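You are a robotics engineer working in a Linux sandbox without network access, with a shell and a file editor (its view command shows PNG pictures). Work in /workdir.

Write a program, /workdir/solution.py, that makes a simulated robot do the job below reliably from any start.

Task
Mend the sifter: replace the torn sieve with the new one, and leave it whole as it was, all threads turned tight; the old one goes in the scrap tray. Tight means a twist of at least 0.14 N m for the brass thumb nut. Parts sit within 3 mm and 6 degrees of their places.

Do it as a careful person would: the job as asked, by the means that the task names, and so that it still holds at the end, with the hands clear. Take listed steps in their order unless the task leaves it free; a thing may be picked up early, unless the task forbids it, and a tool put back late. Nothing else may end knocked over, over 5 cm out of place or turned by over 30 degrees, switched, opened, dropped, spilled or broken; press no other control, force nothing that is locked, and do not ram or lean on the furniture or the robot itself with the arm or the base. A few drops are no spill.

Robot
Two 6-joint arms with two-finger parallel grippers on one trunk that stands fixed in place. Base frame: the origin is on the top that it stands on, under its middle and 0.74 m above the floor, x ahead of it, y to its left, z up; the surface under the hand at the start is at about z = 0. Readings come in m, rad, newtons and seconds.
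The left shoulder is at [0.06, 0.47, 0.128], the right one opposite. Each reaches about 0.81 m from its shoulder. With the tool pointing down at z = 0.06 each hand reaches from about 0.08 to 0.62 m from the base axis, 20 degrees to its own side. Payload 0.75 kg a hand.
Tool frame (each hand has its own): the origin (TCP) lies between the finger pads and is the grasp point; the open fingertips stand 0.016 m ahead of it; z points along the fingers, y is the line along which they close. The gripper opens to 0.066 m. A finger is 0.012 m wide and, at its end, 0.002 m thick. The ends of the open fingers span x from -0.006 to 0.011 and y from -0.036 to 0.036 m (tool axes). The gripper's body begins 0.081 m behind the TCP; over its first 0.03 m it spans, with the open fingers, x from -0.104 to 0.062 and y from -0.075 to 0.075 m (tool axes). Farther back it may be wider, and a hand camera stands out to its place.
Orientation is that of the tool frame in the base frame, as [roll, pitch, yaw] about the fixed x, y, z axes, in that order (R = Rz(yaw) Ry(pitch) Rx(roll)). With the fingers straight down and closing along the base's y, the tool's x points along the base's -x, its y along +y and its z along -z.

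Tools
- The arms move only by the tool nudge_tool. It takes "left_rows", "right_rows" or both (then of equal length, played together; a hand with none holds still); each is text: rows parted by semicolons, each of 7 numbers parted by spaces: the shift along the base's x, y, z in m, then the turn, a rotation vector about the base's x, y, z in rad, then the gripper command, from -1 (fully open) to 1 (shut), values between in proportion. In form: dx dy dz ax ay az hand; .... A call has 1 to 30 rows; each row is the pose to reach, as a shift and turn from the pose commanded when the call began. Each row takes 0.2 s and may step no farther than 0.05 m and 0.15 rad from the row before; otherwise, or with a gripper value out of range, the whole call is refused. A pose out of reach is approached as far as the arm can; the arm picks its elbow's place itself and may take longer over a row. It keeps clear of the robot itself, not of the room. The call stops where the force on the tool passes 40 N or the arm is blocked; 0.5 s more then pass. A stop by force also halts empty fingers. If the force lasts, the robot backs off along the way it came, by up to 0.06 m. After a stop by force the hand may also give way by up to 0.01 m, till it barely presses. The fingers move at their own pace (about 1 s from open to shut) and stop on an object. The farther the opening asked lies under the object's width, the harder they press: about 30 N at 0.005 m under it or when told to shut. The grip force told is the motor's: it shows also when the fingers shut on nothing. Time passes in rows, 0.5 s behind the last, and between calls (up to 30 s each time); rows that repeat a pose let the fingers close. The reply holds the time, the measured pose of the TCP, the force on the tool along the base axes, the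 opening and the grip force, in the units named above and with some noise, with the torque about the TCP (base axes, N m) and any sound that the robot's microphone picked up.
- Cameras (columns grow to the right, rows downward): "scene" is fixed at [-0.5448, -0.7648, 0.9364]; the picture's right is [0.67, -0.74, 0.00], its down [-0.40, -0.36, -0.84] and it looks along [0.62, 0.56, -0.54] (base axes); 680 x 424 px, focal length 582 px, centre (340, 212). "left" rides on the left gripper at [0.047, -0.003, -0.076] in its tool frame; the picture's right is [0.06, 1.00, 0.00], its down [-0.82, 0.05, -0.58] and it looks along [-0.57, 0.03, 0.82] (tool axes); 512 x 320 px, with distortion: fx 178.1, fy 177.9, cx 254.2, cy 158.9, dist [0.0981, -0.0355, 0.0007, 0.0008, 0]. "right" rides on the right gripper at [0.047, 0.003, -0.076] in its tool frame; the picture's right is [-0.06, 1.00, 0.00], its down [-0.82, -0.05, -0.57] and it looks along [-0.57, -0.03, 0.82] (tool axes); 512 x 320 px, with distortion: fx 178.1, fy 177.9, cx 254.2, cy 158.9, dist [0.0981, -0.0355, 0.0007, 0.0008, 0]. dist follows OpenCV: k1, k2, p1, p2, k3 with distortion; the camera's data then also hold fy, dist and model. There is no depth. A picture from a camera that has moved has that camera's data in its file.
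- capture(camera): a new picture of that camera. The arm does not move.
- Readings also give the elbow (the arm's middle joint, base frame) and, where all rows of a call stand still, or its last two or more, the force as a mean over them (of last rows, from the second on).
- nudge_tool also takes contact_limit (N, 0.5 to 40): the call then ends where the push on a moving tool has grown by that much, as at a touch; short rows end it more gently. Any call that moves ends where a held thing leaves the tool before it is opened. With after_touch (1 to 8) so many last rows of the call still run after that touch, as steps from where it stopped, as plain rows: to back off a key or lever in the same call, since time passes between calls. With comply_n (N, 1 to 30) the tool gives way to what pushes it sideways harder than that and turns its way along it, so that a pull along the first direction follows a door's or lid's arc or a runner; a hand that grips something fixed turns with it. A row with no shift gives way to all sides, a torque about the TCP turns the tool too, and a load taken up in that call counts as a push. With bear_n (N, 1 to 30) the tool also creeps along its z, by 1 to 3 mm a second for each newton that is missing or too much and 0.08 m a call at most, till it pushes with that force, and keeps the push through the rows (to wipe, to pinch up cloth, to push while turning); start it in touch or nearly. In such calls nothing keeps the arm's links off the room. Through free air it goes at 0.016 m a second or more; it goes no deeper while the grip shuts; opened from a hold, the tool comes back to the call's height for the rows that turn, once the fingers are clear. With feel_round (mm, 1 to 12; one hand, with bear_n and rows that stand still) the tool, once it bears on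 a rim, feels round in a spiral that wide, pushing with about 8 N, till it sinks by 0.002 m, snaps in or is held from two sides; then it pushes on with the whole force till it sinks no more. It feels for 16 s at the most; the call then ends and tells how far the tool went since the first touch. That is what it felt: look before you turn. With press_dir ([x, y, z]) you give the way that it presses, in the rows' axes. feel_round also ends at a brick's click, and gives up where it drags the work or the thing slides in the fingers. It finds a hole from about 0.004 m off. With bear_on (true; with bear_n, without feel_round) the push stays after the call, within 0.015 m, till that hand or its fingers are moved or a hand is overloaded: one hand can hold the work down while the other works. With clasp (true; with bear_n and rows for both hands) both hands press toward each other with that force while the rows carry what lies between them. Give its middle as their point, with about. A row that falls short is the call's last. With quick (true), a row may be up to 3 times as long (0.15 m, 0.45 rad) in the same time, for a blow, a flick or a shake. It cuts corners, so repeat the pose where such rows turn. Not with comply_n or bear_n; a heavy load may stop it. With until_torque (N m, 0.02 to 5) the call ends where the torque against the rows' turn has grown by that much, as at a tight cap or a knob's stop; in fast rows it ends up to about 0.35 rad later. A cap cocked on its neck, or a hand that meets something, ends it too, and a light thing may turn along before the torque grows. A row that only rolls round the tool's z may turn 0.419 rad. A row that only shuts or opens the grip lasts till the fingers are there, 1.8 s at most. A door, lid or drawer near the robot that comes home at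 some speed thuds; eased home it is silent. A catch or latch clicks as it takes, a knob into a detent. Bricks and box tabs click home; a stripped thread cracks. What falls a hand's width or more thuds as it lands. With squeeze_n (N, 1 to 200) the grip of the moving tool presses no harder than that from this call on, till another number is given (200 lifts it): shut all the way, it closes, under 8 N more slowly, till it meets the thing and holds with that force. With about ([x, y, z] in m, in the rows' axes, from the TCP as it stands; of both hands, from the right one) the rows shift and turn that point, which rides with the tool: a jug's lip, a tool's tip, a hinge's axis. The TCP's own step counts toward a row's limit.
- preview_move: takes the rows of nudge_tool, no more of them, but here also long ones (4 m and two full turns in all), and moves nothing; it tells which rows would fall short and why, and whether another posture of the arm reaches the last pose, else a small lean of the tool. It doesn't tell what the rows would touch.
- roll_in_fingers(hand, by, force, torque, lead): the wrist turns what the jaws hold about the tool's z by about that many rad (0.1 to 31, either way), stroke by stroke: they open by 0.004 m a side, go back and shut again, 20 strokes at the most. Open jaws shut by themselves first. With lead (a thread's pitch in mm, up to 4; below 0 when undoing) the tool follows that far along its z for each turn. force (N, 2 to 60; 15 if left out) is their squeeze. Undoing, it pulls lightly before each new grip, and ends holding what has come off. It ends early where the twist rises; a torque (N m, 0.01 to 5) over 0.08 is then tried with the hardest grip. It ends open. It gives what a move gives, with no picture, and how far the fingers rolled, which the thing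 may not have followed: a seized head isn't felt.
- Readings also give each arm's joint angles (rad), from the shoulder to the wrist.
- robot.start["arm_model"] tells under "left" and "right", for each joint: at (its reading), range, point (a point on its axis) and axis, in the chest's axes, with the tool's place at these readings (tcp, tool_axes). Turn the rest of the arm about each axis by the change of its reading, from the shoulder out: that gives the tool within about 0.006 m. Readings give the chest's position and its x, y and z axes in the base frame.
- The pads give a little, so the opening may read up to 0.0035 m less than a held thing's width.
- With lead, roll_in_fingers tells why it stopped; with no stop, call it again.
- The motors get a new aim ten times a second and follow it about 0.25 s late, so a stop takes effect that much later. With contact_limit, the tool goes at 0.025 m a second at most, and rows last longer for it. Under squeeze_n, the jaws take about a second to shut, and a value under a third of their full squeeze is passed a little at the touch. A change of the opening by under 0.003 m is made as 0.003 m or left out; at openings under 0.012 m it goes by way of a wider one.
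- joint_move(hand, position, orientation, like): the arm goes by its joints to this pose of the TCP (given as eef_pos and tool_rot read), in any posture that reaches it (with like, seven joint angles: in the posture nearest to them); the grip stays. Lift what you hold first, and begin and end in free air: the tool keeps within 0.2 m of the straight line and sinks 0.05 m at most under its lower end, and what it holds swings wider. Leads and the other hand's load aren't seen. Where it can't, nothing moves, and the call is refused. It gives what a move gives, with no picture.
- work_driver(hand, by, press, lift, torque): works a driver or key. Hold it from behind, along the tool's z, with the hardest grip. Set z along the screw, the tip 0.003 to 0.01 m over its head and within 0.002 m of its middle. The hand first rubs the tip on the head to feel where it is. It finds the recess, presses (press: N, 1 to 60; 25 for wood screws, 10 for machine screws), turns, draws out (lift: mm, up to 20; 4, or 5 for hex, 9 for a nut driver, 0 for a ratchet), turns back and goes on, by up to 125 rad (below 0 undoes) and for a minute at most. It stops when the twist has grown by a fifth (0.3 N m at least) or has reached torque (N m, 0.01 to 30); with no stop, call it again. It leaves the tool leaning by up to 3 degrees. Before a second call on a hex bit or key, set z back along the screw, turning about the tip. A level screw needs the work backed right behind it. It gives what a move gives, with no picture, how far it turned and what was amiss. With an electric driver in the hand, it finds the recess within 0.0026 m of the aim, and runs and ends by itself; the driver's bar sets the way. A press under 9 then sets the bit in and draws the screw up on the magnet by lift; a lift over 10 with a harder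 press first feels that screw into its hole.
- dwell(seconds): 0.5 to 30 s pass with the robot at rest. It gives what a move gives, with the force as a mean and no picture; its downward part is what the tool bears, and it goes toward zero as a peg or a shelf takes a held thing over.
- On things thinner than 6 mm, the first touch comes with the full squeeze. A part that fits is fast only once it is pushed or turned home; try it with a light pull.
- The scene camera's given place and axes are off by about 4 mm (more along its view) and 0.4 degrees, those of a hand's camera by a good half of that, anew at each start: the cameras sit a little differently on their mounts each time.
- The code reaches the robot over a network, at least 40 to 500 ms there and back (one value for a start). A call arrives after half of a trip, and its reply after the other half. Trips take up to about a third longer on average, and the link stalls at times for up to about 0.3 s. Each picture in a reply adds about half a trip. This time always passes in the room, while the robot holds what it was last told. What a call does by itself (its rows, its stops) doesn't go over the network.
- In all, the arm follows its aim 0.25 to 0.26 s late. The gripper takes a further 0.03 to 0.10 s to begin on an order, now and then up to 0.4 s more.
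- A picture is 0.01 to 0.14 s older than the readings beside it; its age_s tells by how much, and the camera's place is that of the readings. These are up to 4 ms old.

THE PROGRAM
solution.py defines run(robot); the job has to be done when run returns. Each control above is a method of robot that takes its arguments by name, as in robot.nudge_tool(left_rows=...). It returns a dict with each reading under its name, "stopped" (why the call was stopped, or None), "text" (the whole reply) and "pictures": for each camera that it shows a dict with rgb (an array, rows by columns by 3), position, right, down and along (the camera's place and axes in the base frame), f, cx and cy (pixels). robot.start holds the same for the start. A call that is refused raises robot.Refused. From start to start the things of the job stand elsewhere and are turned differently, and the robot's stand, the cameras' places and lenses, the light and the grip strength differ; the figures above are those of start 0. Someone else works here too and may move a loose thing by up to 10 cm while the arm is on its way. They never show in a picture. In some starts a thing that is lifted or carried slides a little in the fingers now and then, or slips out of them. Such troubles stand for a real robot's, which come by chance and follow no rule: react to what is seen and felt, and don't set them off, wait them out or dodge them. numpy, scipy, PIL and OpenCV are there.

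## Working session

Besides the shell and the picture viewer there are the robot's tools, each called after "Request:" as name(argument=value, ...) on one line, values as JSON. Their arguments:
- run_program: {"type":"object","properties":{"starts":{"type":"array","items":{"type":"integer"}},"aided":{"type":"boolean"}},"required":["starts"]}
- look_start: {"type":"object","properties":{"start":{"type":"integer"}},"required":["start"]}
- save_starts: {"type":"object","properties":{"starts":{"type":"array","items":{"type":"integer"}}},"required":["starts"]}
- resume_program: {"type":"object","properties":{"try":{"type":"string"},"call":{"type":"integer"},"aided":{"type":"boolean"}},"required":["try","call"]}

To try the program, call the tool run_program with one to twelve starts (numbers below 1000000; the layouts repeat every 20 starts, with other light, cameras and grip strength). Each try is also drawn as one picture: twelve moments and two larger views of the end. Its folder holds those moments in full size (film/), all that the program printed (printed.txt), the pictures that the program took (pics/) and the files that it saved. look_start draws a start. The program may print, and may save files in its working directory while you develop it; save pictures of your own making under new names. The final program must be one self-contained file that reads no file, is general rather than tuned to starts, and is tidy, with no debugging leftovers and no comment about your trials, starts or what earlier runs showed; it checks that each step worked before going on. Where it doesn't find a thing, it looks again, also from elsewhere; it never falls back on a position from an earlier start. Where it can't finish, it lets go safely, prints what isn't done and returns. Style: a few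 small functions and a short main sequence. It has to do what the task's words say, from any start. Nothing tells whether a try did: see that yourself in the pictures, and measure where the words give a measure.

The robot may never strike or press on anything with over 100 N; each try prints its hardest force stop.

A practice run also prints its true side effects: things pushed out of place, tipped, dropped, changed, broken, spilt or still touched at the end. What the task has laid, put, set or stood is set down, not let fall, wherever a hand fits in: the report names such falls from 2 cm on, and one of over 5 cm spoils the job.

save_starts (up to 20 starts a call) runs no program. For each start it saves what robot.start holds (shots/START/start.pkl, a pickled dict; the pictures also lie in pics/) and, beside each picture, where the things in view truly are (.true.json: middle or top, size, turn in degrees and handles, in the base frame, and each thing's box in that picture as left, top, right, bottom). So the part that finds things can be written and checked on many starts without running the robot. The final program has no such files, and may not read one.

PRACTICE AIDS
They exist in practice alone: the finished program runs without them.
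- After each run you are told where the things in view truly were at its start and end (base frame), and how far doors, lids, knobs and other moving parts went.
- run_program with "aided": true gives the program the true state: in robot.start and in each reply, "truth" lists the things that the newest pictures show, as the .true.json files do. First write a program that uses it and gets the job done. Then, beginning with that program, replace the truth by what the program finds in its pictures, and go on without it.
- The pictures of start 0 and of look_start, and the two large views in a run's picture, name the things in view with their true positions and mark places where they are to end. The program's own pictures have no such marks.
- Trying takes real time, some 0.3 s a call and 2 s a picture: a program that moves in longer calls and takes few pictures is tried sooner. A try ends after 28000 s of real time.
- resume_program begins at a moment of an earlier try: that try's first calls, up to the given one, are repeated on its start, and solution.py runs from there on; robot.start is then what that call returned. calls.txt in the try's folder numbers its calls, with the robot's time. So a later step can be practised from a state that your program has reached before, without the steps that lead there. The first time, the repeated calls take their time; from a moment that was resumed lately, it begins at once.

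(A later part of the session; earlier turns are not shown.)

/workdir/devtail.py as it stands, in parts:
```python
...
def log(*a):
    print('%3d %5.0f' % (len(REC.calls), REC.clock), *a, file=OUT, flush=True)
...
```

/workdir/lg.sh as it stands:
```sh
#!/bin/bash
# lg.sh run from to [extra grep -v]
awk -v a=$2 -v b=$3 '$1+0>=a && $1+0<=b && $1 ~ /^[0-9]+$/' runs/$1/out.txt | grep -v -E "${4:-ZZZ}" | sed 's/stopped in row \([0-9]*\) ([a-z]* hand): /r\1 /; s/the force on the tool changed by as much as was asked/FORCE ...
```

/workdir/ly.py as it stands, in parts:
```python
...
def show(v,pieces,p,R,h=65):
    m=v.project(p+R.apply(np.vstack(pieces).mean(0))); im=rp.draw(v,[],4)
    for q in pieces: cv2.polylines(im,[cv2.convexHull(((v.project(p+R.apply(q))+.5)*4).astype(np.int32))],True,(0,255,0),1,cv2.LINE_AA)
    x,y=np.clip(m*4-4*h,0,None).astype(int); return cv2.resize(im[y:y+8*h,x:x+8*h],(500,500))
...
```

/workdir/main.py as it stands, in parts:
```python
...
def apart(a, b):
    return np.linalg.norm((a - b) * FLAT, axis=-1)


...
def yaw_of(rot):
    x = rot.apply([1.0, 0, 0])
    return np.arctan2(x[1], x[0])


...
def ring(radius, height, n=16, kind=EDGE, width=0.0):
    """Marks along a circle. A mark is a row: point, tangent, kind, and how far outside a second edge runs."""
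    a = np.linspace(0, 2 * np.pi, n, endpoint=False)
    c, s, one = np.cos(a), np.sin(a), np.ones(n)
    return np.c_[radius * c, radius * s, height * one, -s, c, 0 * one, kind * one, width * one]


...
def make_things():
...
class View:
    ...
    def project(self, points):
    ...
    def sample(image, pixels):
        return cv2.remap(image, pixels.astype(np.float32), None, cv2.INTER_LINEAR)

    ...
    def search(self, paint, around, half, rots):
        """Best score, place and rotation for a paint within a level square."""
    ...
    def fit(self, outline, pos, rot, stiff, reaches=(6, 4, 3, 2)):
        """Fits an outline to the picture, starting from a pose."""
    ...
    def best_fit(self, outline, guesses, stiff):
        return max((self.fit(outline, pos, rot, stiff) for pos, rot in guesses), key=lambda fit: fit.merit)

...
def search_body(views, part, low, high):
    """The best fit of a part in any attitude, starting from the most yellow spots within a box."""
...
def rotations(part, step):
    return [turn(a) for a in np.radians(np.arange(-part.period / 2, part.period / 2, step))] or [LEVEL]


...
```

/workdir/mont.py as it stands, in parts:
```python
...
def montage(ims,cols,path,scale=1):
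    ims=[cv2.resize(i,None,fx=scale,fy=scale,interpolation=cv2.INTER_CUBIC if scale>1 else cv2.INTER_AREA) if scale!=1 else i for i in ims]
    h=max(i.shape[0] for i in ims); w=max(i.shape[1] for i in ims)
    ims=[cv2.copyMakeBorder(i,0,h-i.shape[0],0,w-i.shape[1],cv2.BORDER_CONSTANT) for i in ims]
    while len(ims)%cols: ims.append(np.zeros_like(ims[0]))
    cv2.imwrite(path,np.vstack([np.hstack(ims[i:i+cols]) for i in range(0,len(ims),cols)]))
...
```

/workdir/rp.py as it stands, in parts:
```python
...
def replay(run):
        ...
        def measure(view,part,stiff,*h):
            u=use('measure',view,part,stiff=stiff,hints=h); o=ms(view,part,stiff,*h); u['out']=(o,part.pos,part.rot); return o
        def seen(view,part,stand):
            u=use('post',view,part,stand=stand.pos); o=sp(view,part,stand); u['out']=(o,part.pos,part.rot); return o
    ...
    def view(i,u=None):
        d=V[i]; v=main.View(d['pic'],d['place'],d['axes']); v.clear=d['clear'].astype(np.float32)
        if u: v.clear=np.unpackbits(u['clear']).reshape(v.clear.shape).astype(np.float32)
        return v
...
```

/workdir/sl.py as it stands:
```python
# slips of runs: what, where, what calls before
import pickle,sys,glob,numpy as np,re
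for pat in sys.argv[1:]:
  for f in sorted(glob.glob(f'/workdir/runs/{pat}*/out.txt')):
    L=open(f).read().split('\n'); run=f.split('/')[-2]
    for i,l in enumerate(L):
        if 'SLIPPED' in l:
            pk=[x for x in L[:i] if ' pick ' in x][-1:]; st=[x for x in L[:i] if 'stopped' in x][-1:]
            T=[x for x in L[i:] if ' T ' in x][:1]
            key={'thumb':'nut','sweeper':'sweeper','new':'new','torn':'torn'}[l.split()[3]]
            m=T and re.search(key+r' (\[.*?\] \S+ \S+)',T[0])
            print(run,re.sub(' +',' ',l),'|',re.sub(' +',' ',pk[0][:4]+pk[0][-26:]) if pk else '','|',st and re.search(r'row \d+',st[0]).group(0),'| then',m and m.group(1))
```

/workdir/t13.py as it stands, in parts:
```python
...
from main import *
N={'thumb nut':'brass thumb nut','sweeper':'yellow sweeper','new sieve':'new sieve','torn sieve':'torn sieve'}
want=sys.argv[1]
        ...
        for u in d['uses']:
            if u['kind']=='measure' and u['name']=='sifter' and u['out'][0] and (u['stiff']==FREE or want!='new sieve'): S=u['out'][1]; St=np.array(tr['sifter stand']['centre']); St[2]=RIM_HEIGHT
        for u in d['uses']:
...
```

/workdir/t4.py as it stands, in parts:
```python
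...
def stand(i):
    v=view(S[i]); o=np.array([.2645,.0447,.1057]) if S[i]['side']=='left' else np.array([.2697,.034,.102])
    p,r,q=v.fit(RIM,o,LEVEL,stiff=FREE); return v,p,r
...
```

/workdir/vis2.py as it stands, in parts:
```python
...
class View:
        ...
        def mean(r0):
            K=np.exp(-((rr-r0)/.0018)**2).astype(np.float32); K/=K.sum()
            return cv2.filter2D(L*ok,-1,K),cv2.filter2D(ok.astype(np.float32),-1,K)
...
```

View /workdir/runs/022_start22/film.png

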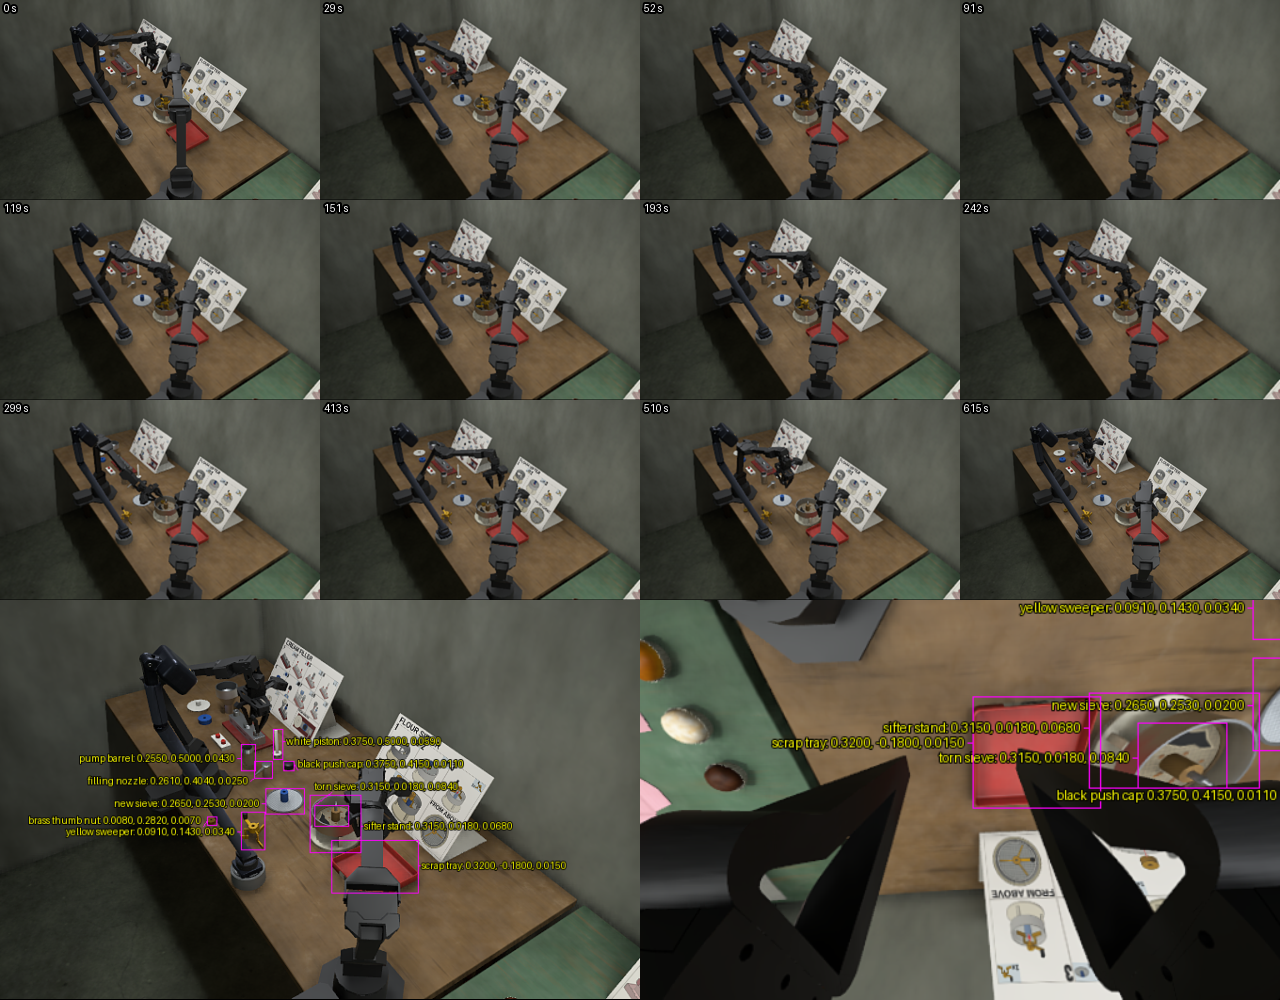

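```bash
cd /workdir && ./lg.sh 022_start22 330 430 "trimmed|level|glimpse sifter| T " | cut -c1-130; cat pc.py; cat rp.py; cat t19.py; cat ly.py
```

```text
332 492 glimpse thumb nut s 0.22 [233. -97.75 13.01] 0
334 495 glimpse thumb nut s 1.15 [93.25 123.25 13.01] 0
337 501 glimpse thumb nut s 1.15 [89.25 129.25 13.01] 0
337 501 measure thumb nut q 0.66 [88.67 138.23 53.43] [-0.02 0. 0. ]
340 507 glimpse thumb nut s 0.12 [226.5 308.5 13.01] 0
342 510 glimpse thumb nut s 0.63 [106.25 149.25 13.01] 0
345 516 glimpse thumb nut s 1.15 [80.25 117.25 13.01] 0
345 516 measure thumb nut q 0.31 [74.17 99.29 -21.84] [0. -0. 0.]
348 519 glimpse thumb nut s 1.37 [4.8 276.9 13.01] 0
351 523 glimpse thumb nut s 1.62 [4.8 278.9 13.01] 0
351 523 measure thumb nut q 0.76 [4.18 278.74 15.02] [-0.01 -0. 0. ]
353 525 glimpse thumb nut s 1.88 [4.18 278.74 13.01] 0
353 525 measure thumb nut q 0.79 [4.69 279.19 13.72] [-0.07 0.03 -0. ]
353 525 STEP take_off sweeper
356 529 glimpse sweeper s 1.11 [88.55 138.24 53.01] 0
358 532 glimpse sweeper s 1.33 [88.55 138.24 53.01] 0
358 532 measure sweeper q 0.96 [88.39 137.59 53.36] [-0.24 0.07 0.11]
360 534 glimpse sweeper s 1.31 [88.39 137.59 53.01] 0
360 534 measure sweeper q 0.85 [88.4 138.35 53.27] [-0.22 0.09 0.47]
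366 547 measure sifter q 1.00 [325.59 10.58 98.45] [-3.84 -3.47 -0. ]
368 548 measure sifter q 1.00 [319.34 18.96 101.66] [0.29 -0.46 -0. ]
368 548 STEP scrap torn sieve
371 554 glimpse scrap tray s 0.86 [328.33 -177.78 27.04] 0
373 559 glimpse scrap tray s 0.85 [324.33 -193.78 27.04] 0
377 563 measure sifter q 1.00 [318.35 19.05 100.84] [-0.19 0.15 0. ]
379 565 measure sifter q 1.00 [318.79 18.37 102.13] [0.11 -0.04 0. ]
380 565 on post? torn sieve q 0.81 s -0.03 [0.33 1.21 -1. ] -0.0
382 567 measure sifter q 1.00 [319.21 18.42 101.69] [-0.01 -0.04 0. ]
383 567 on post? torn sieve q 0.86 s -0.03 [0.35 0.79 -1.19] -0.0
385 569 glimpse torn sieve s 0.14 [179.15 110.43 37.09] 0
387 571 glimpse torn sieve s 0.41 [241.15 -99.57 37.09] 0
389 573 glimpse torn sieve s 0.00 [179.15 -121.57 37.09] 0
391 578 glimpse torn sieve s 0.40 [242.75 -259.75 37.09] 0
393 580 glimpse torn sieve s 0.41 [314.25 -324.75 37.09] 0
395 583 glimpse torn sieve s 0.43 [262.25 -113.5 37.09] 0
397 586 glimpse torn sieve s 0.30 [184.25 -204.5 37.09] 0
399 591 glimpse torn sieve s 0.13 [179.15 24.43 37.09] 0
401 593 glimpse torn sieve s 0.42 [241.15 -101.57 37.09] 0
403 595 glimpse torn sieve s 0.00 [179.15 -121.57 37.09] 0
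405 600 glimpse torn sieve s 0.37 [242.75 -259.75 37.09] 0
407 602 glimpse torn sieve s 0.40 [311. -328. 37.09] 0
409 605 glimpse torn sieve s 0.41 [262.25 -113.5 37.09] 0
411 608 glimpse torn sieve s 0.31 [184.25 -204.5 37.09] 0
# pc.py RUN cols scale call.. : montage of the pictures of these capture calls
import pickle,sys,cv2,numpy as np,mont
s,c=pickle.load(open(f'/workdir/runs/{sys.argv[1]}/rec.pkl','rb')); ims=[]
for i in sys.argv[4:]:
    p=list(c[int(i)-1][2]['pictures'].values())[0]
    im=np.ascontiguousarray((255*(np.asarray(p['rgb'])[...,::-1]/255)**.8).astype(np.uint8)); cv2.putText(im,i,(2,im.shape[0]-6),0,0.5,(0,255,0),1); ims.append(im)
mont.montage(ims,int(sys.argv[2]),'/workdir/tmp/a.png',float(sys.argv[3]))
# replays a run with its own solution.py; gives views and fit inputs by call number
import importlib.util,sys,copy,cv2,numpy as np,os,pickle,mont,io,contextlib
np.set_printoptions(precision=1,suppress=True,linewidth=200,sign=' ')
def replay(run):
    import main
    cache=f'/workdir/runs/{run}/views.pkl'
    if not os.path.exists(cache):
        spec=importlib.util.spec_from_file_location('old',f'/workdir/runs/{run}/solution.py'); M=importlib.util.module_from_spec(spec); sys.modules['old']=M; spec.loader.exec_module(M)
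        M.RESUME=(run,10**6); V={}; look=M.Arm.look; ms=M.measure; sp=M.seen_on_post; ll=M.Arm.look_at_load
        def lk(s):
            v=look(s); i=len(M.REC.calls); r=M.REC.calls[-1][2]
            V[i]=dict(pic=r['pictures'][s.side],truth=r.get('truth'),place=v.place,axes=v.axes,clear=v.clear.astype(bool),pos=s.pos,rot=s.rot,width=s.width,side=s.side,floor=s.floor,uses=[]); return v
        def use(kind,view,part,**k):
            V[len(M.REC.calls)]['uses'].append(dict(kind=kind,name=part.name,pos=part.pos,rot=part.rot,clear=np.packbits(view.clear>0),**k)); return V[len(M.REC.calls)]['uses'][-1]
        def measure(view,part,stiff,*h):
            u=use('measure',view,part,stiff=stiff,hints=h); o=ms(view,part,stiff,*h); u['out']=(o,part.pos,part.rot); return o
        def seen(view,part,stand):
            u=use('post',view,part,stand=stand.pos); o=sp(view,part,stand); u['out']=(o,part.pos,part.rot); return o
        def lal(s):
            h=s.hold; v=ll(s); u=use('held',v,s.load,hold=h); u['out']=s.hold; return v
        M.Arm.look=lk; M.measure=measure; M.seen_on_post=seen; M.Arm.look_at_load=lal
        try:
            with contextlib.redirect_stdout(io.StringIO()): M.run(None,'/workdir/tmp/replay.txt')
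        except M.Done: pass
        except Exception as e: print('replay ended',repr(e))
        np.set_printoptions(precision=1)
        pickle.dump(V,open(cache,'wb'))
    V=pickle.load(open(cache,'rb'))
    def view(i,u=None):
        d=V[i]; v=main.View(d['pic'],d['place'],d['axes']); v.clear=d['clear'].astype(np.float32)
        if u: v.clear=np.unpackbits(u['clear']).reshape(v.clear.shape).astype(np.float32)
        return v
    return V,view
def draw(v,curves,sc=2,box=None,tag=''):
    im=cv2.resize((255*(v.rgb[...,::-1]/255)**.8).astype(np.uint8),None,fx=sc,fy=sc,interpolation=cv2.INTER_CUBIC)
    for P in curves:
        for u in v.project(P): cv2.circle(im,tuple(np.round(np.clip((u+.5)*sc-.5,-999,9999)*16).astype(int).tolist()),12,(0,255,0),-1,cv2.LINE_AA,4)
    if box: im=im[int(box[2]*sc):int(box[3]*sc),int(box[0]*sc):int(box[1]*sc)].copy()
    cv2.putText(im,str(tag),(2,im.shape[0]-6),0,0.5,(0,255,0),1)
    return im
import ly,rp,mont,time,numpy as np,main as M
ims=[]; T=M.make_things()
for run,idx,part,w in (('020_start19',(176,180,188),T.sweeper,'sweeper'),('017_start14',(146,150,158),T.sweeper,'sweeper')):
    V,view=rp.replay(run)
    vs=[view(i) for i in idx]; t=[t for t in V[idx[0]]['truth'] if w in t['name']][0]; c=np.array(t['centre'])*M.FLAT
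    for d in (0,.001,.002):
        t0=time.time(); f=M.search_body(vs,part,c+[-.08+d,-.08,.06],c+[.08,.08,.17]); p,R=f.pos,f.rot
        print(run,'%.0f %.2f'%f[:2],p*1e3,R.as_rotvec(degrees=True),'tilt %.0f'%np.degrees(np.arccos(R.apply(M.UP)[2])),(p+R.apply([0,.002,-.02]))*1e3,t['centre'],t['tilt'],'%.1fs'%(time.time()-t0))
    ims+=[ly.show(v,part.pieces,p,R) for v in vs]
mont.montage(ims,3,'tmp/a.png')
import numpy as np,cv2,time
from main import *
def block(degrees, radii, heights, thick):
    grid = np.meshgrid(np.linspace(*radii, 2 + int(np.ptp(radii) / 0.012)), [-thick / 2, thick / 2], heights)
    return turn(np.radians(degrees)).apply(np.stack(grid, -1).reshape(-1, 3))
def barrel(r,*heights,n=12): return np.vstack([ring(r,h,n)[:,:3] for h in heights])
def sweeper(p=(.027,.005,-.016,.005,.02,.06,-.04,.003,-.009,.005,.009,.06)):
    r,w,h,t,b0,b1,bt,bw,ch,ct,cw,c1=p
    out=[barrel(.014,0,-.02),block(90,(.012,c1),(ch-ct/2,ch+ct/2),cw)]
    for a in (30,150,270):
        out+=[block(a,(.012,r+w/2),(h-t/2,h+t/2),w),block(a,(r-w/2,r+w/2),(h,bt),w),block(a,(b0,b1),(bt,-.054),bw)]
    return out
SW=sweeper(); NUT=[barrel(.014,0,-.014,n=16)]
def overlap(views,pieces,pos,rot):
    pts=pos+rot.apply(np.vstack(pieces)); cuts=np.cumsum([len(p) for p in pieces])[:-1]; total=area=0
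    for v in views:
        sil=np.zeros(v.clear.shape,np.uint8)
        for px in np.split((v.project(pts)*8).astype(np.int32),cuts):
            cv2.fillConvexPoly(sil,cv2.convexHull(px),1,shift=3)
        n=cv2.countNonZero(sil); total+=n*cv2.mean(v.y,sil)[0]; area+=n
    return total,total/(area+1)
def seek(views,pieces,around,half,top=0.17,floor=0.0,seed=0):
    rng=np.random.default_rng(seed)
    for v in views: v.y=v.tone['yellow']*v.clear
    pts=around*FLAT+rng.uniform([-half,-half,floor],[half,half,floor+top],(30000,1,3))
    mid=np.vstack(pieces).mean(0); body=[p-mid for p in pieces]
    blur=3
    good=sum(v.sample(cv2.GaussianBlur(v.y,(0,0),10),v.project(pts))[:,0] for v in views)
    P=[(pts[i,0],Rot.random(random_state=rng)) for i in np.argsort(-good)[:100].repeat(10)]
    P=[(overlap(views,body,*p)[0],*p) for p in P]
    for keep,steps,size in ((100,20,1),(30,60,.6),(8,150,.3),(2,300,.1)):
        P=sorted(P,key=lambda p:-p[0])[:keep]
        for i in range(keep):
            for k in range(steps):
                s,p,r=P[i]; z=size*rng.uniform(.2,1)
                p=p+rng.normal(0,.008*z,3); r=r*Rot.from_rotvec(rng.normal(0,.4*z,3))
                if k%20==10: p,r=P[i][1],P[i][2]*turn(rng.choice([-1,1])*2*np.pi/3)
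                n=overlap(views,body,p,r)[0]
                if n>s: P[i]=n,p,r
    s,p,r=max(P,key=lambda p:p[0])
    return overlap(views,body,p,r),p-r.apply(mid),r
def show(v,pieces,p,R,h=65):
    m=v.project(p+R.apply(np.vstack(pieces).mean(0))); im=rp.draw(v,[],4)
    for q in pieces: cv2.polylines(im,[cv2.convexHull(((v.project(p+R.apply(q))+.5)*4).astype(np.int32))],True,(0,255,0),1,cv2.LINE_AA)
    x,y=np.clip(m*4-4*h,0,None).astype(int); return cv2.resize(im[y:y+8*h,x:x+8*h],(500,500))
import rp,sys,mont
if __name__=='__main__':
    ims=[]
    for run,idx,solid,w in (('020_start19',(176,180,188),SW,'sweeper'),('017_start14',(146,150,158),SW,'sweeper')):
        V,view=rp.replay(run)
        vs=[view(i) for i in idx]; t=[t for t in V[idx[0]]['truth'] if w in t['name']][0]
        for seed in range(4):
            t0=time.time(); s,p,R=seek(vs,solid,np.array(t['centre']),0.1,seed=seed)
            print(run,'%.0f %.2f'%s,p*1e3,R.as_rotvec(degrees=True),'tilt %.0f'%np.degrees(np.arccos(R.apply(UP)[2])),(p+R.apply([0,.002,-.02]))*1e3,t['centre'],t['tilt'],'%.1fs'%(time.time()-t0))
        ims+=[show(v,solid,p,R) for v in vs]
    mont.montage(ims,3,'tmp/a.png')
```

```bash
cd /workdir && python3 pc.py 022_start22 3 1.0 185 187 189 191 197 380 276 278 288
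```

```text
(no output)
```

View /workdir/tmp/a.png

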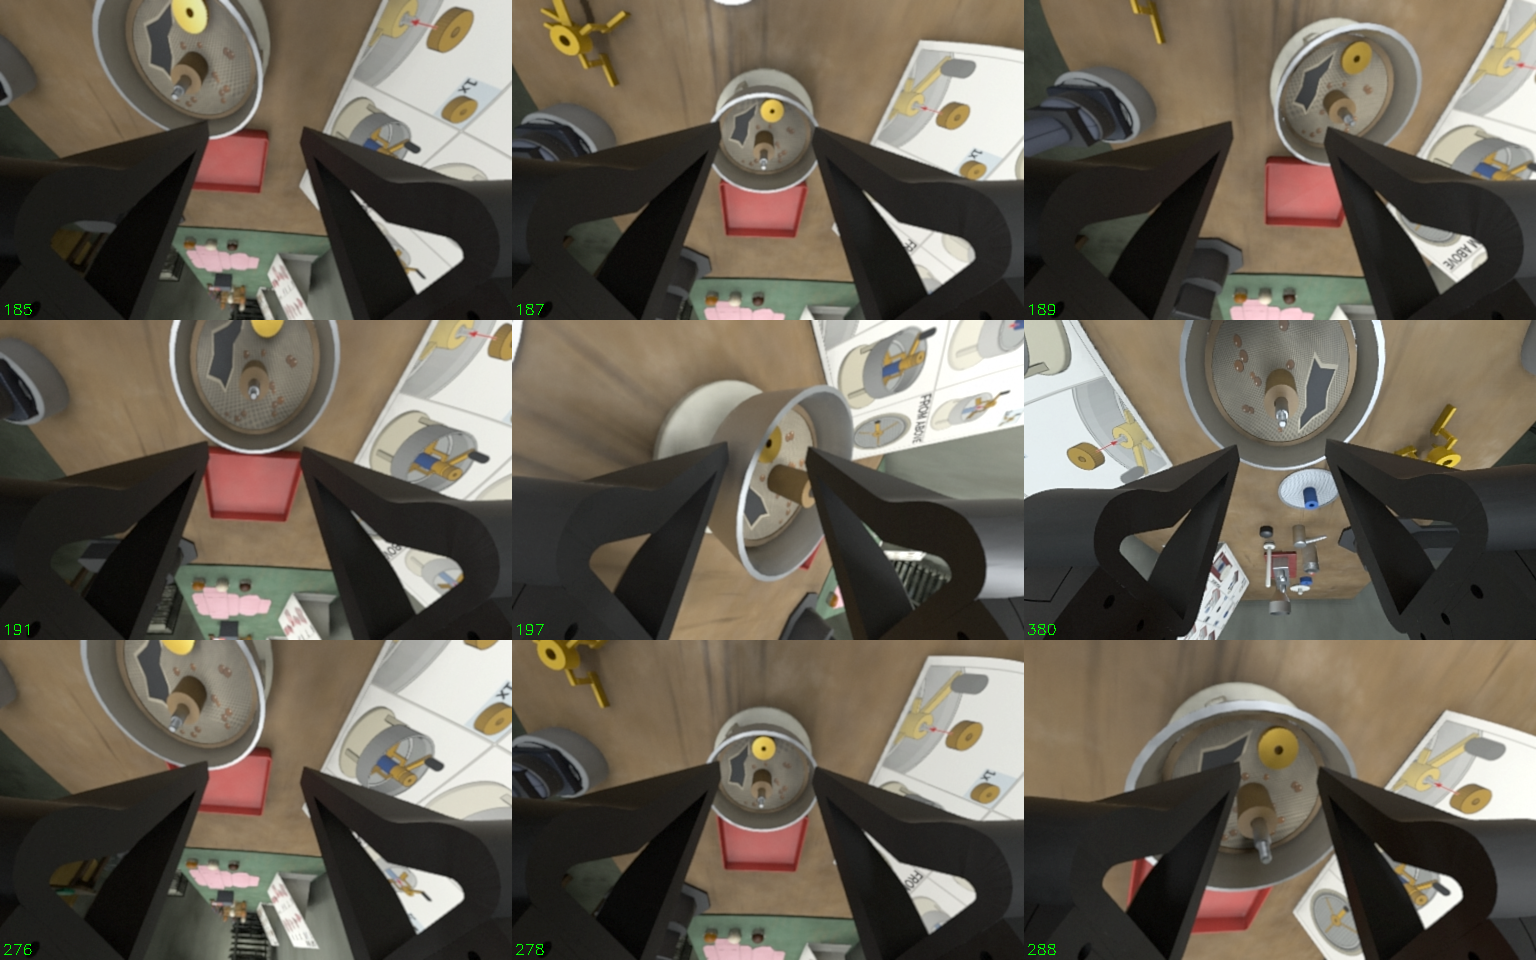

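```bash
cd /workdir
grep -h "on post? torn" runs/0{16,17,20,21,22}*/out.txt | awk '{print $8,$10}' | tr '\n' ';'; echo; grep -h "on post? new" runs/0{16,17,20,21,22}*/out.txt | awk '{print $8,$10}' | tr '\n' ';'; echo; python3 sl.py 020; python3 sl.py 017;  python3 sl.py 016; nproc; ls runs/*/views.pkl
```

```text
0.82 0.84;0.91 0.16;0.83 0.17;0.89 0.09;0.83 0.11;0.87 0.13;0.91 0.21;0.89 0.05;0.87 0.06;0.85 0.06;0.87 0.04;0.81 0.06;0.85 0.06;0.88 0.06;0.83 0.06;0.90 0.06;0.90 0.03;0.93 0.05;0.83 0.06;0.83 0.06;0.90 0.06;0.88 0.06;0.87 0.06;0.89 0.06;0.90 0.06;0.91 0.06;0.88 0.06;0.81 -0.03;0.86 -0.03;
0.87 0.51;0.90 0.02;0.65 -0.87;0.71 0.05;0.74 0.02;0.75 -0.02;0.72 -0.12;0.71 -0.57;0.85 0.34;0.83 0.26;0.90 -0.11;0.87 0.17;0.81 0.25;0.82 0.25;0.85 0.25;0.82 0.25;0.88 0.26;0.89 0.25;0.84 0.21;0.88 0.24;0.83 0.25;0.89 0.27;0.85 0.25;0.89 0.25;0.89 0.26;0.84 0.25;0.89 0.26;0.87 0.25;0.89 0.25;0.89 0.26;0.89 0.27;
020_start19 172 238 SLIPPED sweeper [270.1 -15.8 239.7] | 164 ght [267.29 -19.21 133.4 ] | row 6 | then [271, 2, 126] -56.0 88
020_start22 109 176 SLIPPED thumb nut [ 214.9 119. 199.1] |  99 [ 314.5 33.31 151.7 ] | row 5 | then [323, 87, 75] 101.0 0
017_start11 326 546 SLIPPED thumb nut [ 131.2 -346.3 49.2] | 318 [ 131.25 -346.66 19.92] | row 5 | then [132, -354, 7] 8.0 0
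017_start11 339 564 SLIPPED thumb nut [ 131.3 -346.6 46.5] | 330 [ 132.02 -347.25 20.7 ] | row 5 | then [132, -354, 7] 8.0 0
017_start11 350 580 SLIPPED thumb nut [ 131.3 -347.7 46.4] | 343 [ 132. -347.32 20.62] | row 5 | then [132, -354, 7] 8.0 0
017_start11 365 600 SLIPPED thumb nut [ 132.2 -347.1 47.5] | 354 [ 132.43 -347.5 20.94] | row 5 | then [132, -354, 7] 8.0 0
017_start11 376 616 SLIPPED thumb nut [ 132.1 -347.8 47.9] | 369 [ 132.26 -347.14 20.69] | row 5 | then [132, -354, 7] 8.0 0
017_start11 388 634 SLIPPED thumb nut [ 131.9 -347.5 47.3] | 380 [ 132.25 -347.38 20.71] | row 5 | then [132, -354, 7] 8.0 0
017_start11 400 651 SLIPPED thumb nut [ 131.7 -347.1 47.9] | 392 [ 132.04 -347.42 20.29] | row 5 | then []
017_start12 143 225 SLIPPED thumb nut [315.6 -7.5 199.7] | 131 ght [314.87 -8.69 150.75] | row 4 | then [315, -10, 138] 23.0 0
017_start14 142 210 SLIPPED sweeper [319.1 -60.3 221.5] | 132 ght [317.88 -63.54 131.06] | row 5 | then [326, -55, 126] -90.0 50
017_start5 226 336 SLIPPED new sieve [ 288.1 228.1 125.8] | 220 [ 287.82 225.3 37.6 ] | row 7 | then [288, 230, 20] 6.0 0
017_start6 188 262 SLIPPED torn sieve [ 261. 0.7 146.1] | 180 ght [261.25 -3.01 101.26] | row 12 | then [265, -10, 84] -96.0 0
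016_start13 270 430 SLIPPED new sieve [315.3 -55.7 176.8] | 256 [ 306.82 152.5 37.13] | row 6 | then [252, 158, 24] 21.0 146
016_start13 279 442 SLIPPED new sieve [293. -51.8 94. ] | 275 eft [294.27 -53.42 94.98] | row 6 | then [252, 158, 24] 21.0 146
016_start13 288 455 SLIPPED new sieve [293.3 -54.7 91.9] | 284 eft [294.52 -54.94 94.69] | row 6 | then [252, 158, 24] 21.0 146
016_start13 300 471 SLIPPED new sieve [293.4 -55.2 96.6] | 293 eft [294.61 -54.86 95.43] | row 6 | then [252, 158, 24] 21.0 146
016_start13 309 483 SLIPPED new sieve [293.2 -53.8 93.7] | 305 eft [294.74 -54.85 95.68] | row 6 | then [252, 158, 24] 21.0 146
016_start13 319 496 SLIPPED new sieve [293.2 -55.7 97.2] | 314 eft [294.81 -55.12 95.88] | row 6 | then [252, 158, 24] 21.0 146
016_start13 328 509 SLIPPED new sieve [293.1 -54.8 95.5] | 324 eft [294.7 -54.8 95.49] | row 6 | then []
016_start5 219 325 SLIPPED new sieve [ 287. 228.1 121.4] | 212 [ 287.7 225.37 37.69] | row 7 | then [285, 229, 20] 8.0 0
016_start6 225 309 SLIPPED new sieve [ 237. 194.9 125.1] | 217 [ 237.46 195.87 35. ] | row 7 | then [239, 201, 20] 143.0 0
016_start6 240 327 SLIPPED new sieve [ 240.9 199.4 175. ] | 233 [ 238.7 198.12 34.85] | row 11 | then [246, 199, 20] 149.0 0
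2
runs/016_start0/views.pkl
runs/016_start1/views.pkl
runs/016_start10/views.pkl
runs/016_start13/views.pkl
runs/016_start4/views.pkl
runs/016_start5/views.pkl
runs/016_start6/views.pkl
runs/016_start9/views.pkl
runs/017_start14/views.pkl
runs/020_start19/views.pkl
runs/020_start22/views.pkl
```

```bash
cd /workdir && time (ls -d runs/020_* runs/022_* runs/021_* | xargs -n1 basename | xargs -P2 -I{} sh -c 'python3 -c "import rp; rp.replay(\"{}\")" 2>&1 | tail -1'); ls runs/02*/views.pkl | wc -l
```

```text
14
real	3m5.920s
user	5m3.201s
sys	0m11.719s
```

```bash
cd /workdir && cat > t20.py <<'E'
# on-post tests of every part against the truth, on the close views of the sifter
import rp,glob,os,numpy as np,main as M,collections
M.log=lambda *a:None
R=collections.defaultdict(list)
for d in sorted(glob.glob('runs/02[012]_*')):
    run=os.path.basename(d); V,view=rp.replay(run); T=M.make_things(); last=None
    for i,x in V.items():
        u=[u for u in x['uses'] if u['kind']=='measure' and u['name']=='sifter' and u['stiff']==M.FREE and u['out'][0]]
        if not u or x['pos'][2]>0.195 or not x['truth']: continue
        tr={t['name']:t for t in x['truth']}
        def on(n): return n in tr and 'sifter stand' in tr and M.apart(np.array(tr[n]['centre']),np.array(tr['sifter stand']['centre']))<.005
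        state=''.join(c for c,n in zip('tnsN',('torn sieve','new sieve','yellow sweeper','brass thumb nut')) if on(n))
        if (state,x['side'])==last: continue
        last=state,x['side']; v=view(i); sp=u[0]['out'][1]
        for part in (T.torn,T.new,T.sweeper,T.nut):
            seat=sp+part.seat*M.UP
            rot=v.search(part.paint,seat,0,M.rotations(part,3))[2]
            _,share,pos,rot=v.best_fit(part.outline,[(seat+dz*M.UP,rot) for dz in (0,.003,.006,.012,.02)],M.FIRM)
            sc=v.search(part.paint[:1],pos,0,[rot])[0]/abs(part.paint[0][1])
            hub=v.fit(part.outline[:56],pos,rot,M.FIXED,(2,))
            geo=M.apart(pos,seat)<.003 and pos[2]>seat[2]-.004
            R[part.name,state].append((share,sc,hub.share,hub.merit,geo,(pos-seat)[2]*1e3,np.degrees(M.yaw_of(rot))))
for k in sorted(R):
    a=np.array(R[k],float); print(k,len(a),'geo %d'%a[:,4].sum(),*['%s %.2f..%.2f'%(n,a[:,j].min(),a[:,j].max()) for j,n in ((0,'q'),(1,'s'),(2,'hubq'),(3,'hubm'),(5,'dz'),(6,'yaw'))])
E
time python3 t20.py
```

```text
('new sieve', '') 11 geo 1 q 0.60..0.76 s -1.00..-1.00 hubq 0.23..0.45 hubm 0.96..1.55 dz -8.65..-3.81 yaw -0.00..0.00
('new sieve', 'n') 20 geo 20 q 0.81..0.94 s 0.55..0.68 hubq 0.77..0.89 hubm 2.64..3.47 dz -1.57..-0.31 yaw -0.00..0.00
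('new sieve', 'ns') 11 geo 11 q 0.72..0.81 s -1.00..-1.00 hubq 0.29..0.55 hubm 0.91..2.03 dz -1.19..-0.84 yaw -0.00..0.00
('new sieve', 'nsN') 11 geo 11 q 0.70..0.84 s -1.00..-1.00 hubq 0.30..0.66 hubm 1.06..2.32 dz -1.18..-0.81 yaw -0.00..0.00
('new sieve', 't') 14 geo 13 q 0.62..0.91 s -1.00..-1.00 hubq 0.41..0.86 hubm 1.30..2.87 dz -4.05..-0.96 yaw -0.00..0.00
('new sieve', 'ts') 13 geo 13 q 0.64..0.80 s -1.00..-1.00 hubq 0.29..0.59 hubm 0.94..2.11 dz -1.80..-0.74 yaw -0.00..0.00
('new sieve', 'tsN') 24 geo 24 q 0.54..0.82 s -1.00..-1.00 hubq 0.34..0.64 hubm 0.80..2.30 dz -3.13..-0.59 yaw -0.00..0.00
('sweeper', '') 11 geo 2 q 0.21..0.34 s -1.00..-1.00 hubq 0.23..0.46 hubm 0.62..2.03 dz -15.64..29.84 yaw -138.00..147.00
('sweeper', 'n') 20 geo 1 q 0.16..0.35 s -1.00..-1.00 hubq 0.20..0.50 hubm 0.53..1.69 dz -33.88..28.69 yaw -177.00..138.01
('sweeper', 'ns') 11 geo 11 q 0.60..0.91 s 0.96..1.00 hubq 0.75..1.00 hubm 2.57..4.34 dz 0.03..1.18 yaw -3.75..2.56
('sweeper', 'nsN') 11 geo 11 q 0.56..0.73 s 0.24..1.00 hubq 0.96..1.00 hubm 3.92..5.58 dz 20.61..21.74 yaw -3.61..2.22
('sweeper', 't') 14 geo 3 q 0.25..0.35 s -1.00..-0.25 hubq 0.30..0.57 hubm 0.69..2.00 dz -13.91..23.27 yaw -180.00..179.99
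('sweeper', 'ts') 13 geo 13 q 0.73..0.89 s 0.97..1.00 hubq 0.80..1.00 hubm 2.34..4.87 dz 0.48..2.70 yaw -2.94..8.54
('sweeper', 'tsN') 24 geo 24 q 0.55..0.73 s 0.30..1.00 hubq 0.89..1.00 hubm 4.28..6.65 dz 15.17..16.52 yaw -3.19..7.87
('thumb nut', '') 11 geo 6 q 0.24..0.43 s -1.00..-0.63 hubq 0.27..0.54 hubm 1.18..2.19 dz -14.27..15.39 yaw -0.00..0.00
('thumb nut', 'n') 20 geo 17 q 0.23..0.48 s -1.00..-1.00 hubq 0.23..0.52 hubm 0.61..2.36 dz -7.88..26.16 yaw -0.00..0.00
('thumb nut', 'ns') 11 geo 6 q 0.35..0.51 s -0.25..1.00 hubq 0.25..0.95 hubm 0.70..3.70 dz -21.02..18.12 yaw -0.00..0.00
('thumb nut', 'nsN') 11 geo 11 q 0.77..0.85 s 0.89..1.00 hubq 0.96..1.00 hubm 3.92..5.61 dz 5.61..6.78 yaw -0.00..-0.00
('thumb nut', 't') 14 geo 7 q 0.25..0.46 s -1.00..-0.25 hubq 0.27..0.61 hubm 0.65..1.57 dz -13.84..15.26 yaw -0.00..0.00
('thumb nut', 'ts') 13 geo 9 q 0.35..0.49 s -0.10..1.00 hubq 0.21..0.68 hubm 0.47..3.33 dz -23.40..10.14 yaw -0.00..0.00
('thumb nut', 'tsN') 24 geo 24 q 0.76..0.93 s 0.78..1.00 hubq 0.91..1.00 hubm 4.33..6.65 dz -0.37..1.40 yaw -0.00..0.00
('torn sieve', '') 11 geo 1 q 0.60..0.76 s -1.00..-1.00 hubq 0.23..0.45 hubm 0.96..1.55 dz -8.65..-3.81 yaw -0.00..0.00
('torn sieve', 'n') 20 geo 20 q 0.81..0.94 s 0.62..0.73 hubq 0.77..0.89 hubm 2.64..3.47 dz -1.57..-0.31 yaw -0.00..0.00
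('torn sieve', 'ns') 11 geo 11 q 0.72..0.81 s 0.62..0.72 hubq 0.29..0.55 hubm 0.91..2.03 dz -1.19..-0.84 yaw -0.00..0.00
('torn sieve', 'nsN') 11 geo 11 q 0.70..0.84 s 0.76..1.00 hubq 0.30..0.66 hubm 1.06..2.32 dz -1.18..-0.81 yaw -0.00..0.00
('torn sieve', 't') 14 geo 13 q 0.62..0.91 s -0.23..0.95 hubq 0.41..0.86 hubm 1.30..2.87 dz -4.05..-0.96 yaw -0.00..0.00
('torn sieve', 'ts') 13 geo 13 q 0.64..0.80 s 0.62..0.72 hubq 0.29..0.59 hubm 0.94..2.11 dz -1.80..-0.74 yaw -0.00..0.00
('torn sieve', 'tsN') 24 geo 24 q 0.54..0.82 s 0.95..1.00 hubq 0.34..0.64 hubm 0.80..2.30 dz -3.13..-0.59 yaw -0.00..0.00
real	0m40.706s
user	0m39.360s
sys	0m0.432s
```

```bash
cd /workdir && grep -h "on post? thumb" runs/02[01]*/out.txt | awk '{print $8}' | sort | uniq -c | tr '\n' ';'; echo; grep -h "on post? sweeper" runs/0{17,20,21}*/out.txt | awk '{print $7}' | sort | uniq -c | tr '\n' ';'; echo; cat > t21.py <<'E'
import rp,glob,os,numpy as np,main as M,collections
M.log=lambda *a:None
R=collections.defaultdict(list)
for d in sorted(glob.glob('runs/02[02]_*')):
    run=os.path.basename(d); V,view=rp.replay(run); T=M.make_things(); last=None; out=[]
    for i,x in V.items():
        u=[u for u in x['uses'] if u['kind']=='measure' and u['name']=='sifter' and u['stiff']==M.FREE and u['out'][0]]
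        if not u or x['pos'][2]>0.195 or not x['truth']: continue
        tr={t['name']:t for t in x['truth']}
        def on(n): return n in tr and 'sifter stand' in tr and M.apart(np.array(tr[n]['centre']),np.array(tr['sifter stand']['centre']))<.005
        state=''.join(c for c,n in zip('tnsN',('torn sieve','new sieve','yellow sweeper','brass thumb nut')) if on(n))
        if (state,x['side'])==last: continue
        last=state,x['side']; v=view(i); sp=u[0]['out'][1]
        part=T.torn; seat=sp+part.seat*M.UP
        _,share,pos,rot=v.best_fit(part.outline,[(seat+dz*M.UP,M.LEVEL) for dz in (0,.003,.006,.012,.02)],M.FIRM)
        def col(P):
            px=v.project(P); ok=v.seen(px); c=np.log(v.sample(v.rgb,px[None])[0][ok]+10); return (c[:,0]-c[:,2]).mean()
        h,r=col(pos+M.ring(.01,0)[:,:3]),col(sp+M.ring(.072,0,32)[:,:3])
        sc=v.search([("pale",-1,M.ring(.01,0))],pos,0,[rot])[0]+v.search([("pale",1,M.ring(.072,0,32))],sp,0,[rot])[0]
        R[state].append((h,r,h-r,sc))
        if 's' in state and 't' in state:
            part=T.sweeper; seat=sp+part.seat*M.UP
            r1=v.search(part.paint,seat,0,M.rotations(part,1))[2]
            r2=v.fit(part.outline,seat,r1,M.FIRM).rot
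            r3=v.best_fit(part.outline,[(seat+dz*M.UP,r1) for dz in (0,.003,.006,.012,.02)],M.FIRM).rot
            out.append('%s %s '%(state,x['side'][0])+' '.join('%.1f'%np.degrees(M.yaw_of(r)) for r in (r1,r2,r3)))
    print(run,' | '.join(out))
for k in sorted(R):
    a=np.array(R[k],float); print(k,len(a),*['%s %.2f..%.2f'%(n,a[:,j].min(),a[:,j].max()) for j,n in enumerate(('hub','rim','diff','sc'))])
E
python3 t21.py
```

```text
      4 0.70;      3 0.71;     10 0.72;      7 0.73;     22 0.74;     23 0.75;     12 0.76;     20 0.77;     29 0.78;     23 0.79;     22 0.80;     16 0.81;     10 0.82;     15 0.83;     15 0.84;      5 0.85;      1 0.86;      6 0.87;      5 0.88;      3 0.89;      3 0.90;      1 0.92;      1 0.95;
      2 0.29;      2 0.33;      1 0.38;      1 0.39;      1 0.64;      1 0.75;      4 0.77;      2 0.79;      4 0.80;      4 0.82;      5 0.83;      5 0.84;      3 0.85;      1 0.86;      2 0.87;      2 0.88;      1 0.90;      1 0.91;      3 0.92;      1 0.93;      1 0.94;
020_start12 tsN l 0.0 -0.8 -1.3 | tsN r -1.0 -1.1 -1.0 | ts r -1.0 -1.1 -1.0
020_start15 tsN l -5.0 -1.4 -0.7 | tsN r -3.0 -3.0 -3.0 | ts r -3.0 -2.9 -2.9
020_start18 tsN l -6.0 -4.0 -3.2 | tsN r -2.0 -0.3 -0.5 | ts r -1.0 -0.3 -0.3
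020_start19 tsN l 1.0 2.0 1.6 | tsN r -2.0 -2.6 -2.6 | ts r -4.0 -2.6 -2.6
020_start20 tsN l -1.0 -0.6 -0.9 | ts l 0.0 -0.6 -0.7
020_start21 tsN l 6.0 2.7 7.9 | tsN r 3.0 2.5 2.6 | ts r 3.0 2.6 2.6
020_start22 tsN l -1.0 -0.0 -0.2
020_start23 tsN l -2.0 -1.5 -1.7 | tsN r 2.0 1.7 1.3 | ts r 2.0 1.7 1.7
020_start24 tsN l -4.0 -2.5 -2.4 | ts l -3.0 -2.6 -2.6
020_start25 tsN l 5.0 3.5 3.0 | tsN r -2.0 -2.3 -2.7 | ts r -2.0 -2.3 -2.3
020_start26 tsN l -1.0 -0.5 -0.7 | tsN r -1.0 0.1 -0.2 | ts r 0.0 -0.0 0.0
020_start27 tsN l -6.0 -2.7 -1.3 | tsN r 3.0 1.8 1.8 | ts r 3.0 2.0 2.0
022_start22 tsN l -1.0 -0.0 -0.2 | ts l 9.0 8.5 8.5
 10 hub -0.00..0.13 rim -0.04..0.08 diff 0.03..0.06 sc 0.06..0.17
n 18 hub -0.68..-0.46 rim -0.07..0.07 diff -0.66..-0.52 sc -0.20..-0.00
ns 10 hub 0.82..1.01 rim -0.06..0.08 diff 0.81..0.98 sc 1.48..1.65
nsN 10 hub 0.99..1.16 rim -0.06..0.08 diff 0.92..1.14 sc 1.54..1.98
t 13 hub 0.24..1.05 rim -0.09..0.09 diff 0.33..1.04 sc 0.74..1.73
ts 12 hub 0.88..1.11 rim -0.07..0.09 diff 0.92..1.10 sc 1.42..1.66
tsN 22 hub 1.01..1.45 rim -0.07..0.10 diff 1.01..1.35 sc 1.67..1.98
```

```bash
cd /workdir && cat > t22.py <<'E'
import rp,glob,os,numpy as np,main as M,collections
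M.log=lambda *a:None
R=collections.defaultdict(list)
for d in sorted(glob.glob('runs/02[02]_*')):
    run=os.path.basename(d); V,view=rp.replay(run); T=M.make_things(); last=None; out=[]
    for i,x in V.items():
        u=[u for u in x['uses'] if u['kind']=='measure' and u['name']=='sifter' and u['stiff']==M.FREE and u['out'][0]]
        if not u or x['pos'][2]>0.195 or not x['truth']: continue
        tr={t['name']:t for t in x['truth']}
        def on(n): return n in tr and 'sifter stand' in tr and M.apart(np.array(tr[n]['centre']),np.array(tr['sifter stand']['centre']))<.005
        state=''.join(c for c,n in zip('tnsN',('torn sieve','new sieve','yellow sweeper','brass thumb nut')) if on(n))
        if (state,x['side'])==last or 's' in state: continue
        last=state,x['side']; v=view(i); sp=u[0]['out'][1]
        part=T.torn; seat=sp+part.seat*M.UP
        _,share,pos,rot=v.best_fit(part.outline,[(seat+dz*M.UP,M.LEVEL) for dz in (0,.003,.006,.012,.02)],M.FIRM)
        def col(P):
            px=v.project(P); ok=v.seen(px); r,g,b=np.log(v.sample(v.rgb,px[None])[0][ok]+10).T; return np.hypot(r-g,g-b-.03).mean(),(b-r).mean()
        R[state].append([*col(pos+M.ring(.01,0)[:,:3]),*col(pos+M.ring(.01,-.02)[:,:3]),*col(pos+M.ring(.008,-.028)[:,:3])])
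for k in sorted(R):
    a=np.array(R[k],float); print(k,len(a),*['%s %.2f..%.2f'%(n,a[:,j].min(),a[:,j].max()) for j,n in enumerate(('top chroma','blue','mid chroma','blue','low chroma','blue'))])
E
python3 t22.py
```

```text
 10 top chroma 0.04..0.08 blue -0.13..0.00 mid chroma 0.05..0.08 blue -0.13..-0.00 low chroma 0.05..0.08 blue -0.13..0.00
n 18 top chroma 0.37..0.51 blue 0.46..0.68 mid chroma 0.37..0.51 blue 0.48..0.68 low chroma 0.42..0.56 blue 0.55..0.76
t 13 top chroma 0.18..0.84 blue -1.05..-0.24 mid chroma 0.25..0.78 blue -0.96..-0.36 low chroma 0.27..0.84 blue -1.03..-0.40
```

```bash
cd /workdir && cat > t23.py <<'E'
import rp,ly,mont,numpy as np,main as M,time
M.log=lambda *a:None
ims=[]
for run,idx,name,sp in (('022_start22',(185,187,189,191),'nut',[.3149,.0365,.1038]),('022_start22',(276,278,280,282),'nut',[.3147,.014,.1036]),('021_start19',(214,216,218,220),'sweeper',[.26727,-.02121,.10745])):
    V,view=rp.replay(run); T=M.make_things(); part=getattr(T,name); sp=np.array(sp)
    t=[t for t in V[idx[0]]['truth'] if name in t['name']][0]; ts=[t for t in V[idx[0]]['truth'] if 'stand' in t['name']][0]
    print(run,'truth rel stand',(np.array(t['centre'])-ts['centre'])[:2]*1e3,t['centre'][2],t['tilt'])
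    vs=[view(i) for i in idx]
    for reg in (0,1):
        if reg:
            for v in vs:
                T.stand.pos=sp; ok=M.measure(v,T.stand,M.FIXED); print('  reg',ok,(T.stand.pos-sp)*1e3); v.place=v.place-(T.stand.pos-sp)
        f=M.search_body(vs,part,sp*M.FLAT-.1*M.FLAT,sp*M.FLAT+[.1,.1,.16])
        print('  ',reg,'%.0f %.2f'%f[:2],(f.pos+f.rot.apply([0,0,-.007 if name=='nut' else -.02])-sp*M.FLAT)*1e3,'tilt %.0f'%np.degrees(np.arccos(f.rot.apply(M.UP)[2])))
    ims+=[ly.show(v,part.pieces,f.pos,f.rot,30 if name=='nut' else 65) for v in vs]
mont.montage(ims,4,'tmp/a.png',.7)
E
python3 t23.py
```

```text
022_start22 truth rel stand [  8.  47.] 0.075 0
   0 1503 0.66 [  5.4  46.7  79.8] tilt 73
  reg True [ 1.   0.4 -0.3]
  reg True [ 0.2  0.9 -1. ]
  reg True [-1.3 -0.1  0.2]
  reg True [-0.1 -0.4  0.2]
   1 1482 0.64 [  5.4  47.4  83.1] tilt 106
022_start22 truth rel stand [  0.  47.] 0.075 0
   0 1245 0.78 [  0.3  46.3  72.3] tilt 16
  reg True [ 1.1 -0.2  0.5]
  reg True [ 0.6  0.5 -0.3]
  reg True [-1.2 -0.4  0.4]
  reg True [ 0.1 -0.5  0.9]
   1 1227 0.75 [  0.4  47.3  74.9] tilt 165
021_start19 truth rel stand [  6.  12.] 0.126 88
   0 7432 0.63 [   7.3   10.6  133.5] tilt 88
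  reg True [ 0.2  3.8  1.4]
  reg True [ 1.8  1.   1.1]
  reg True [ 1.1 -5.5 -0.3]
  reg True [-0.3 -1.  -0.1]
   1 9097 0.78 [   6.7   11.5  130.4] tilt 88
```

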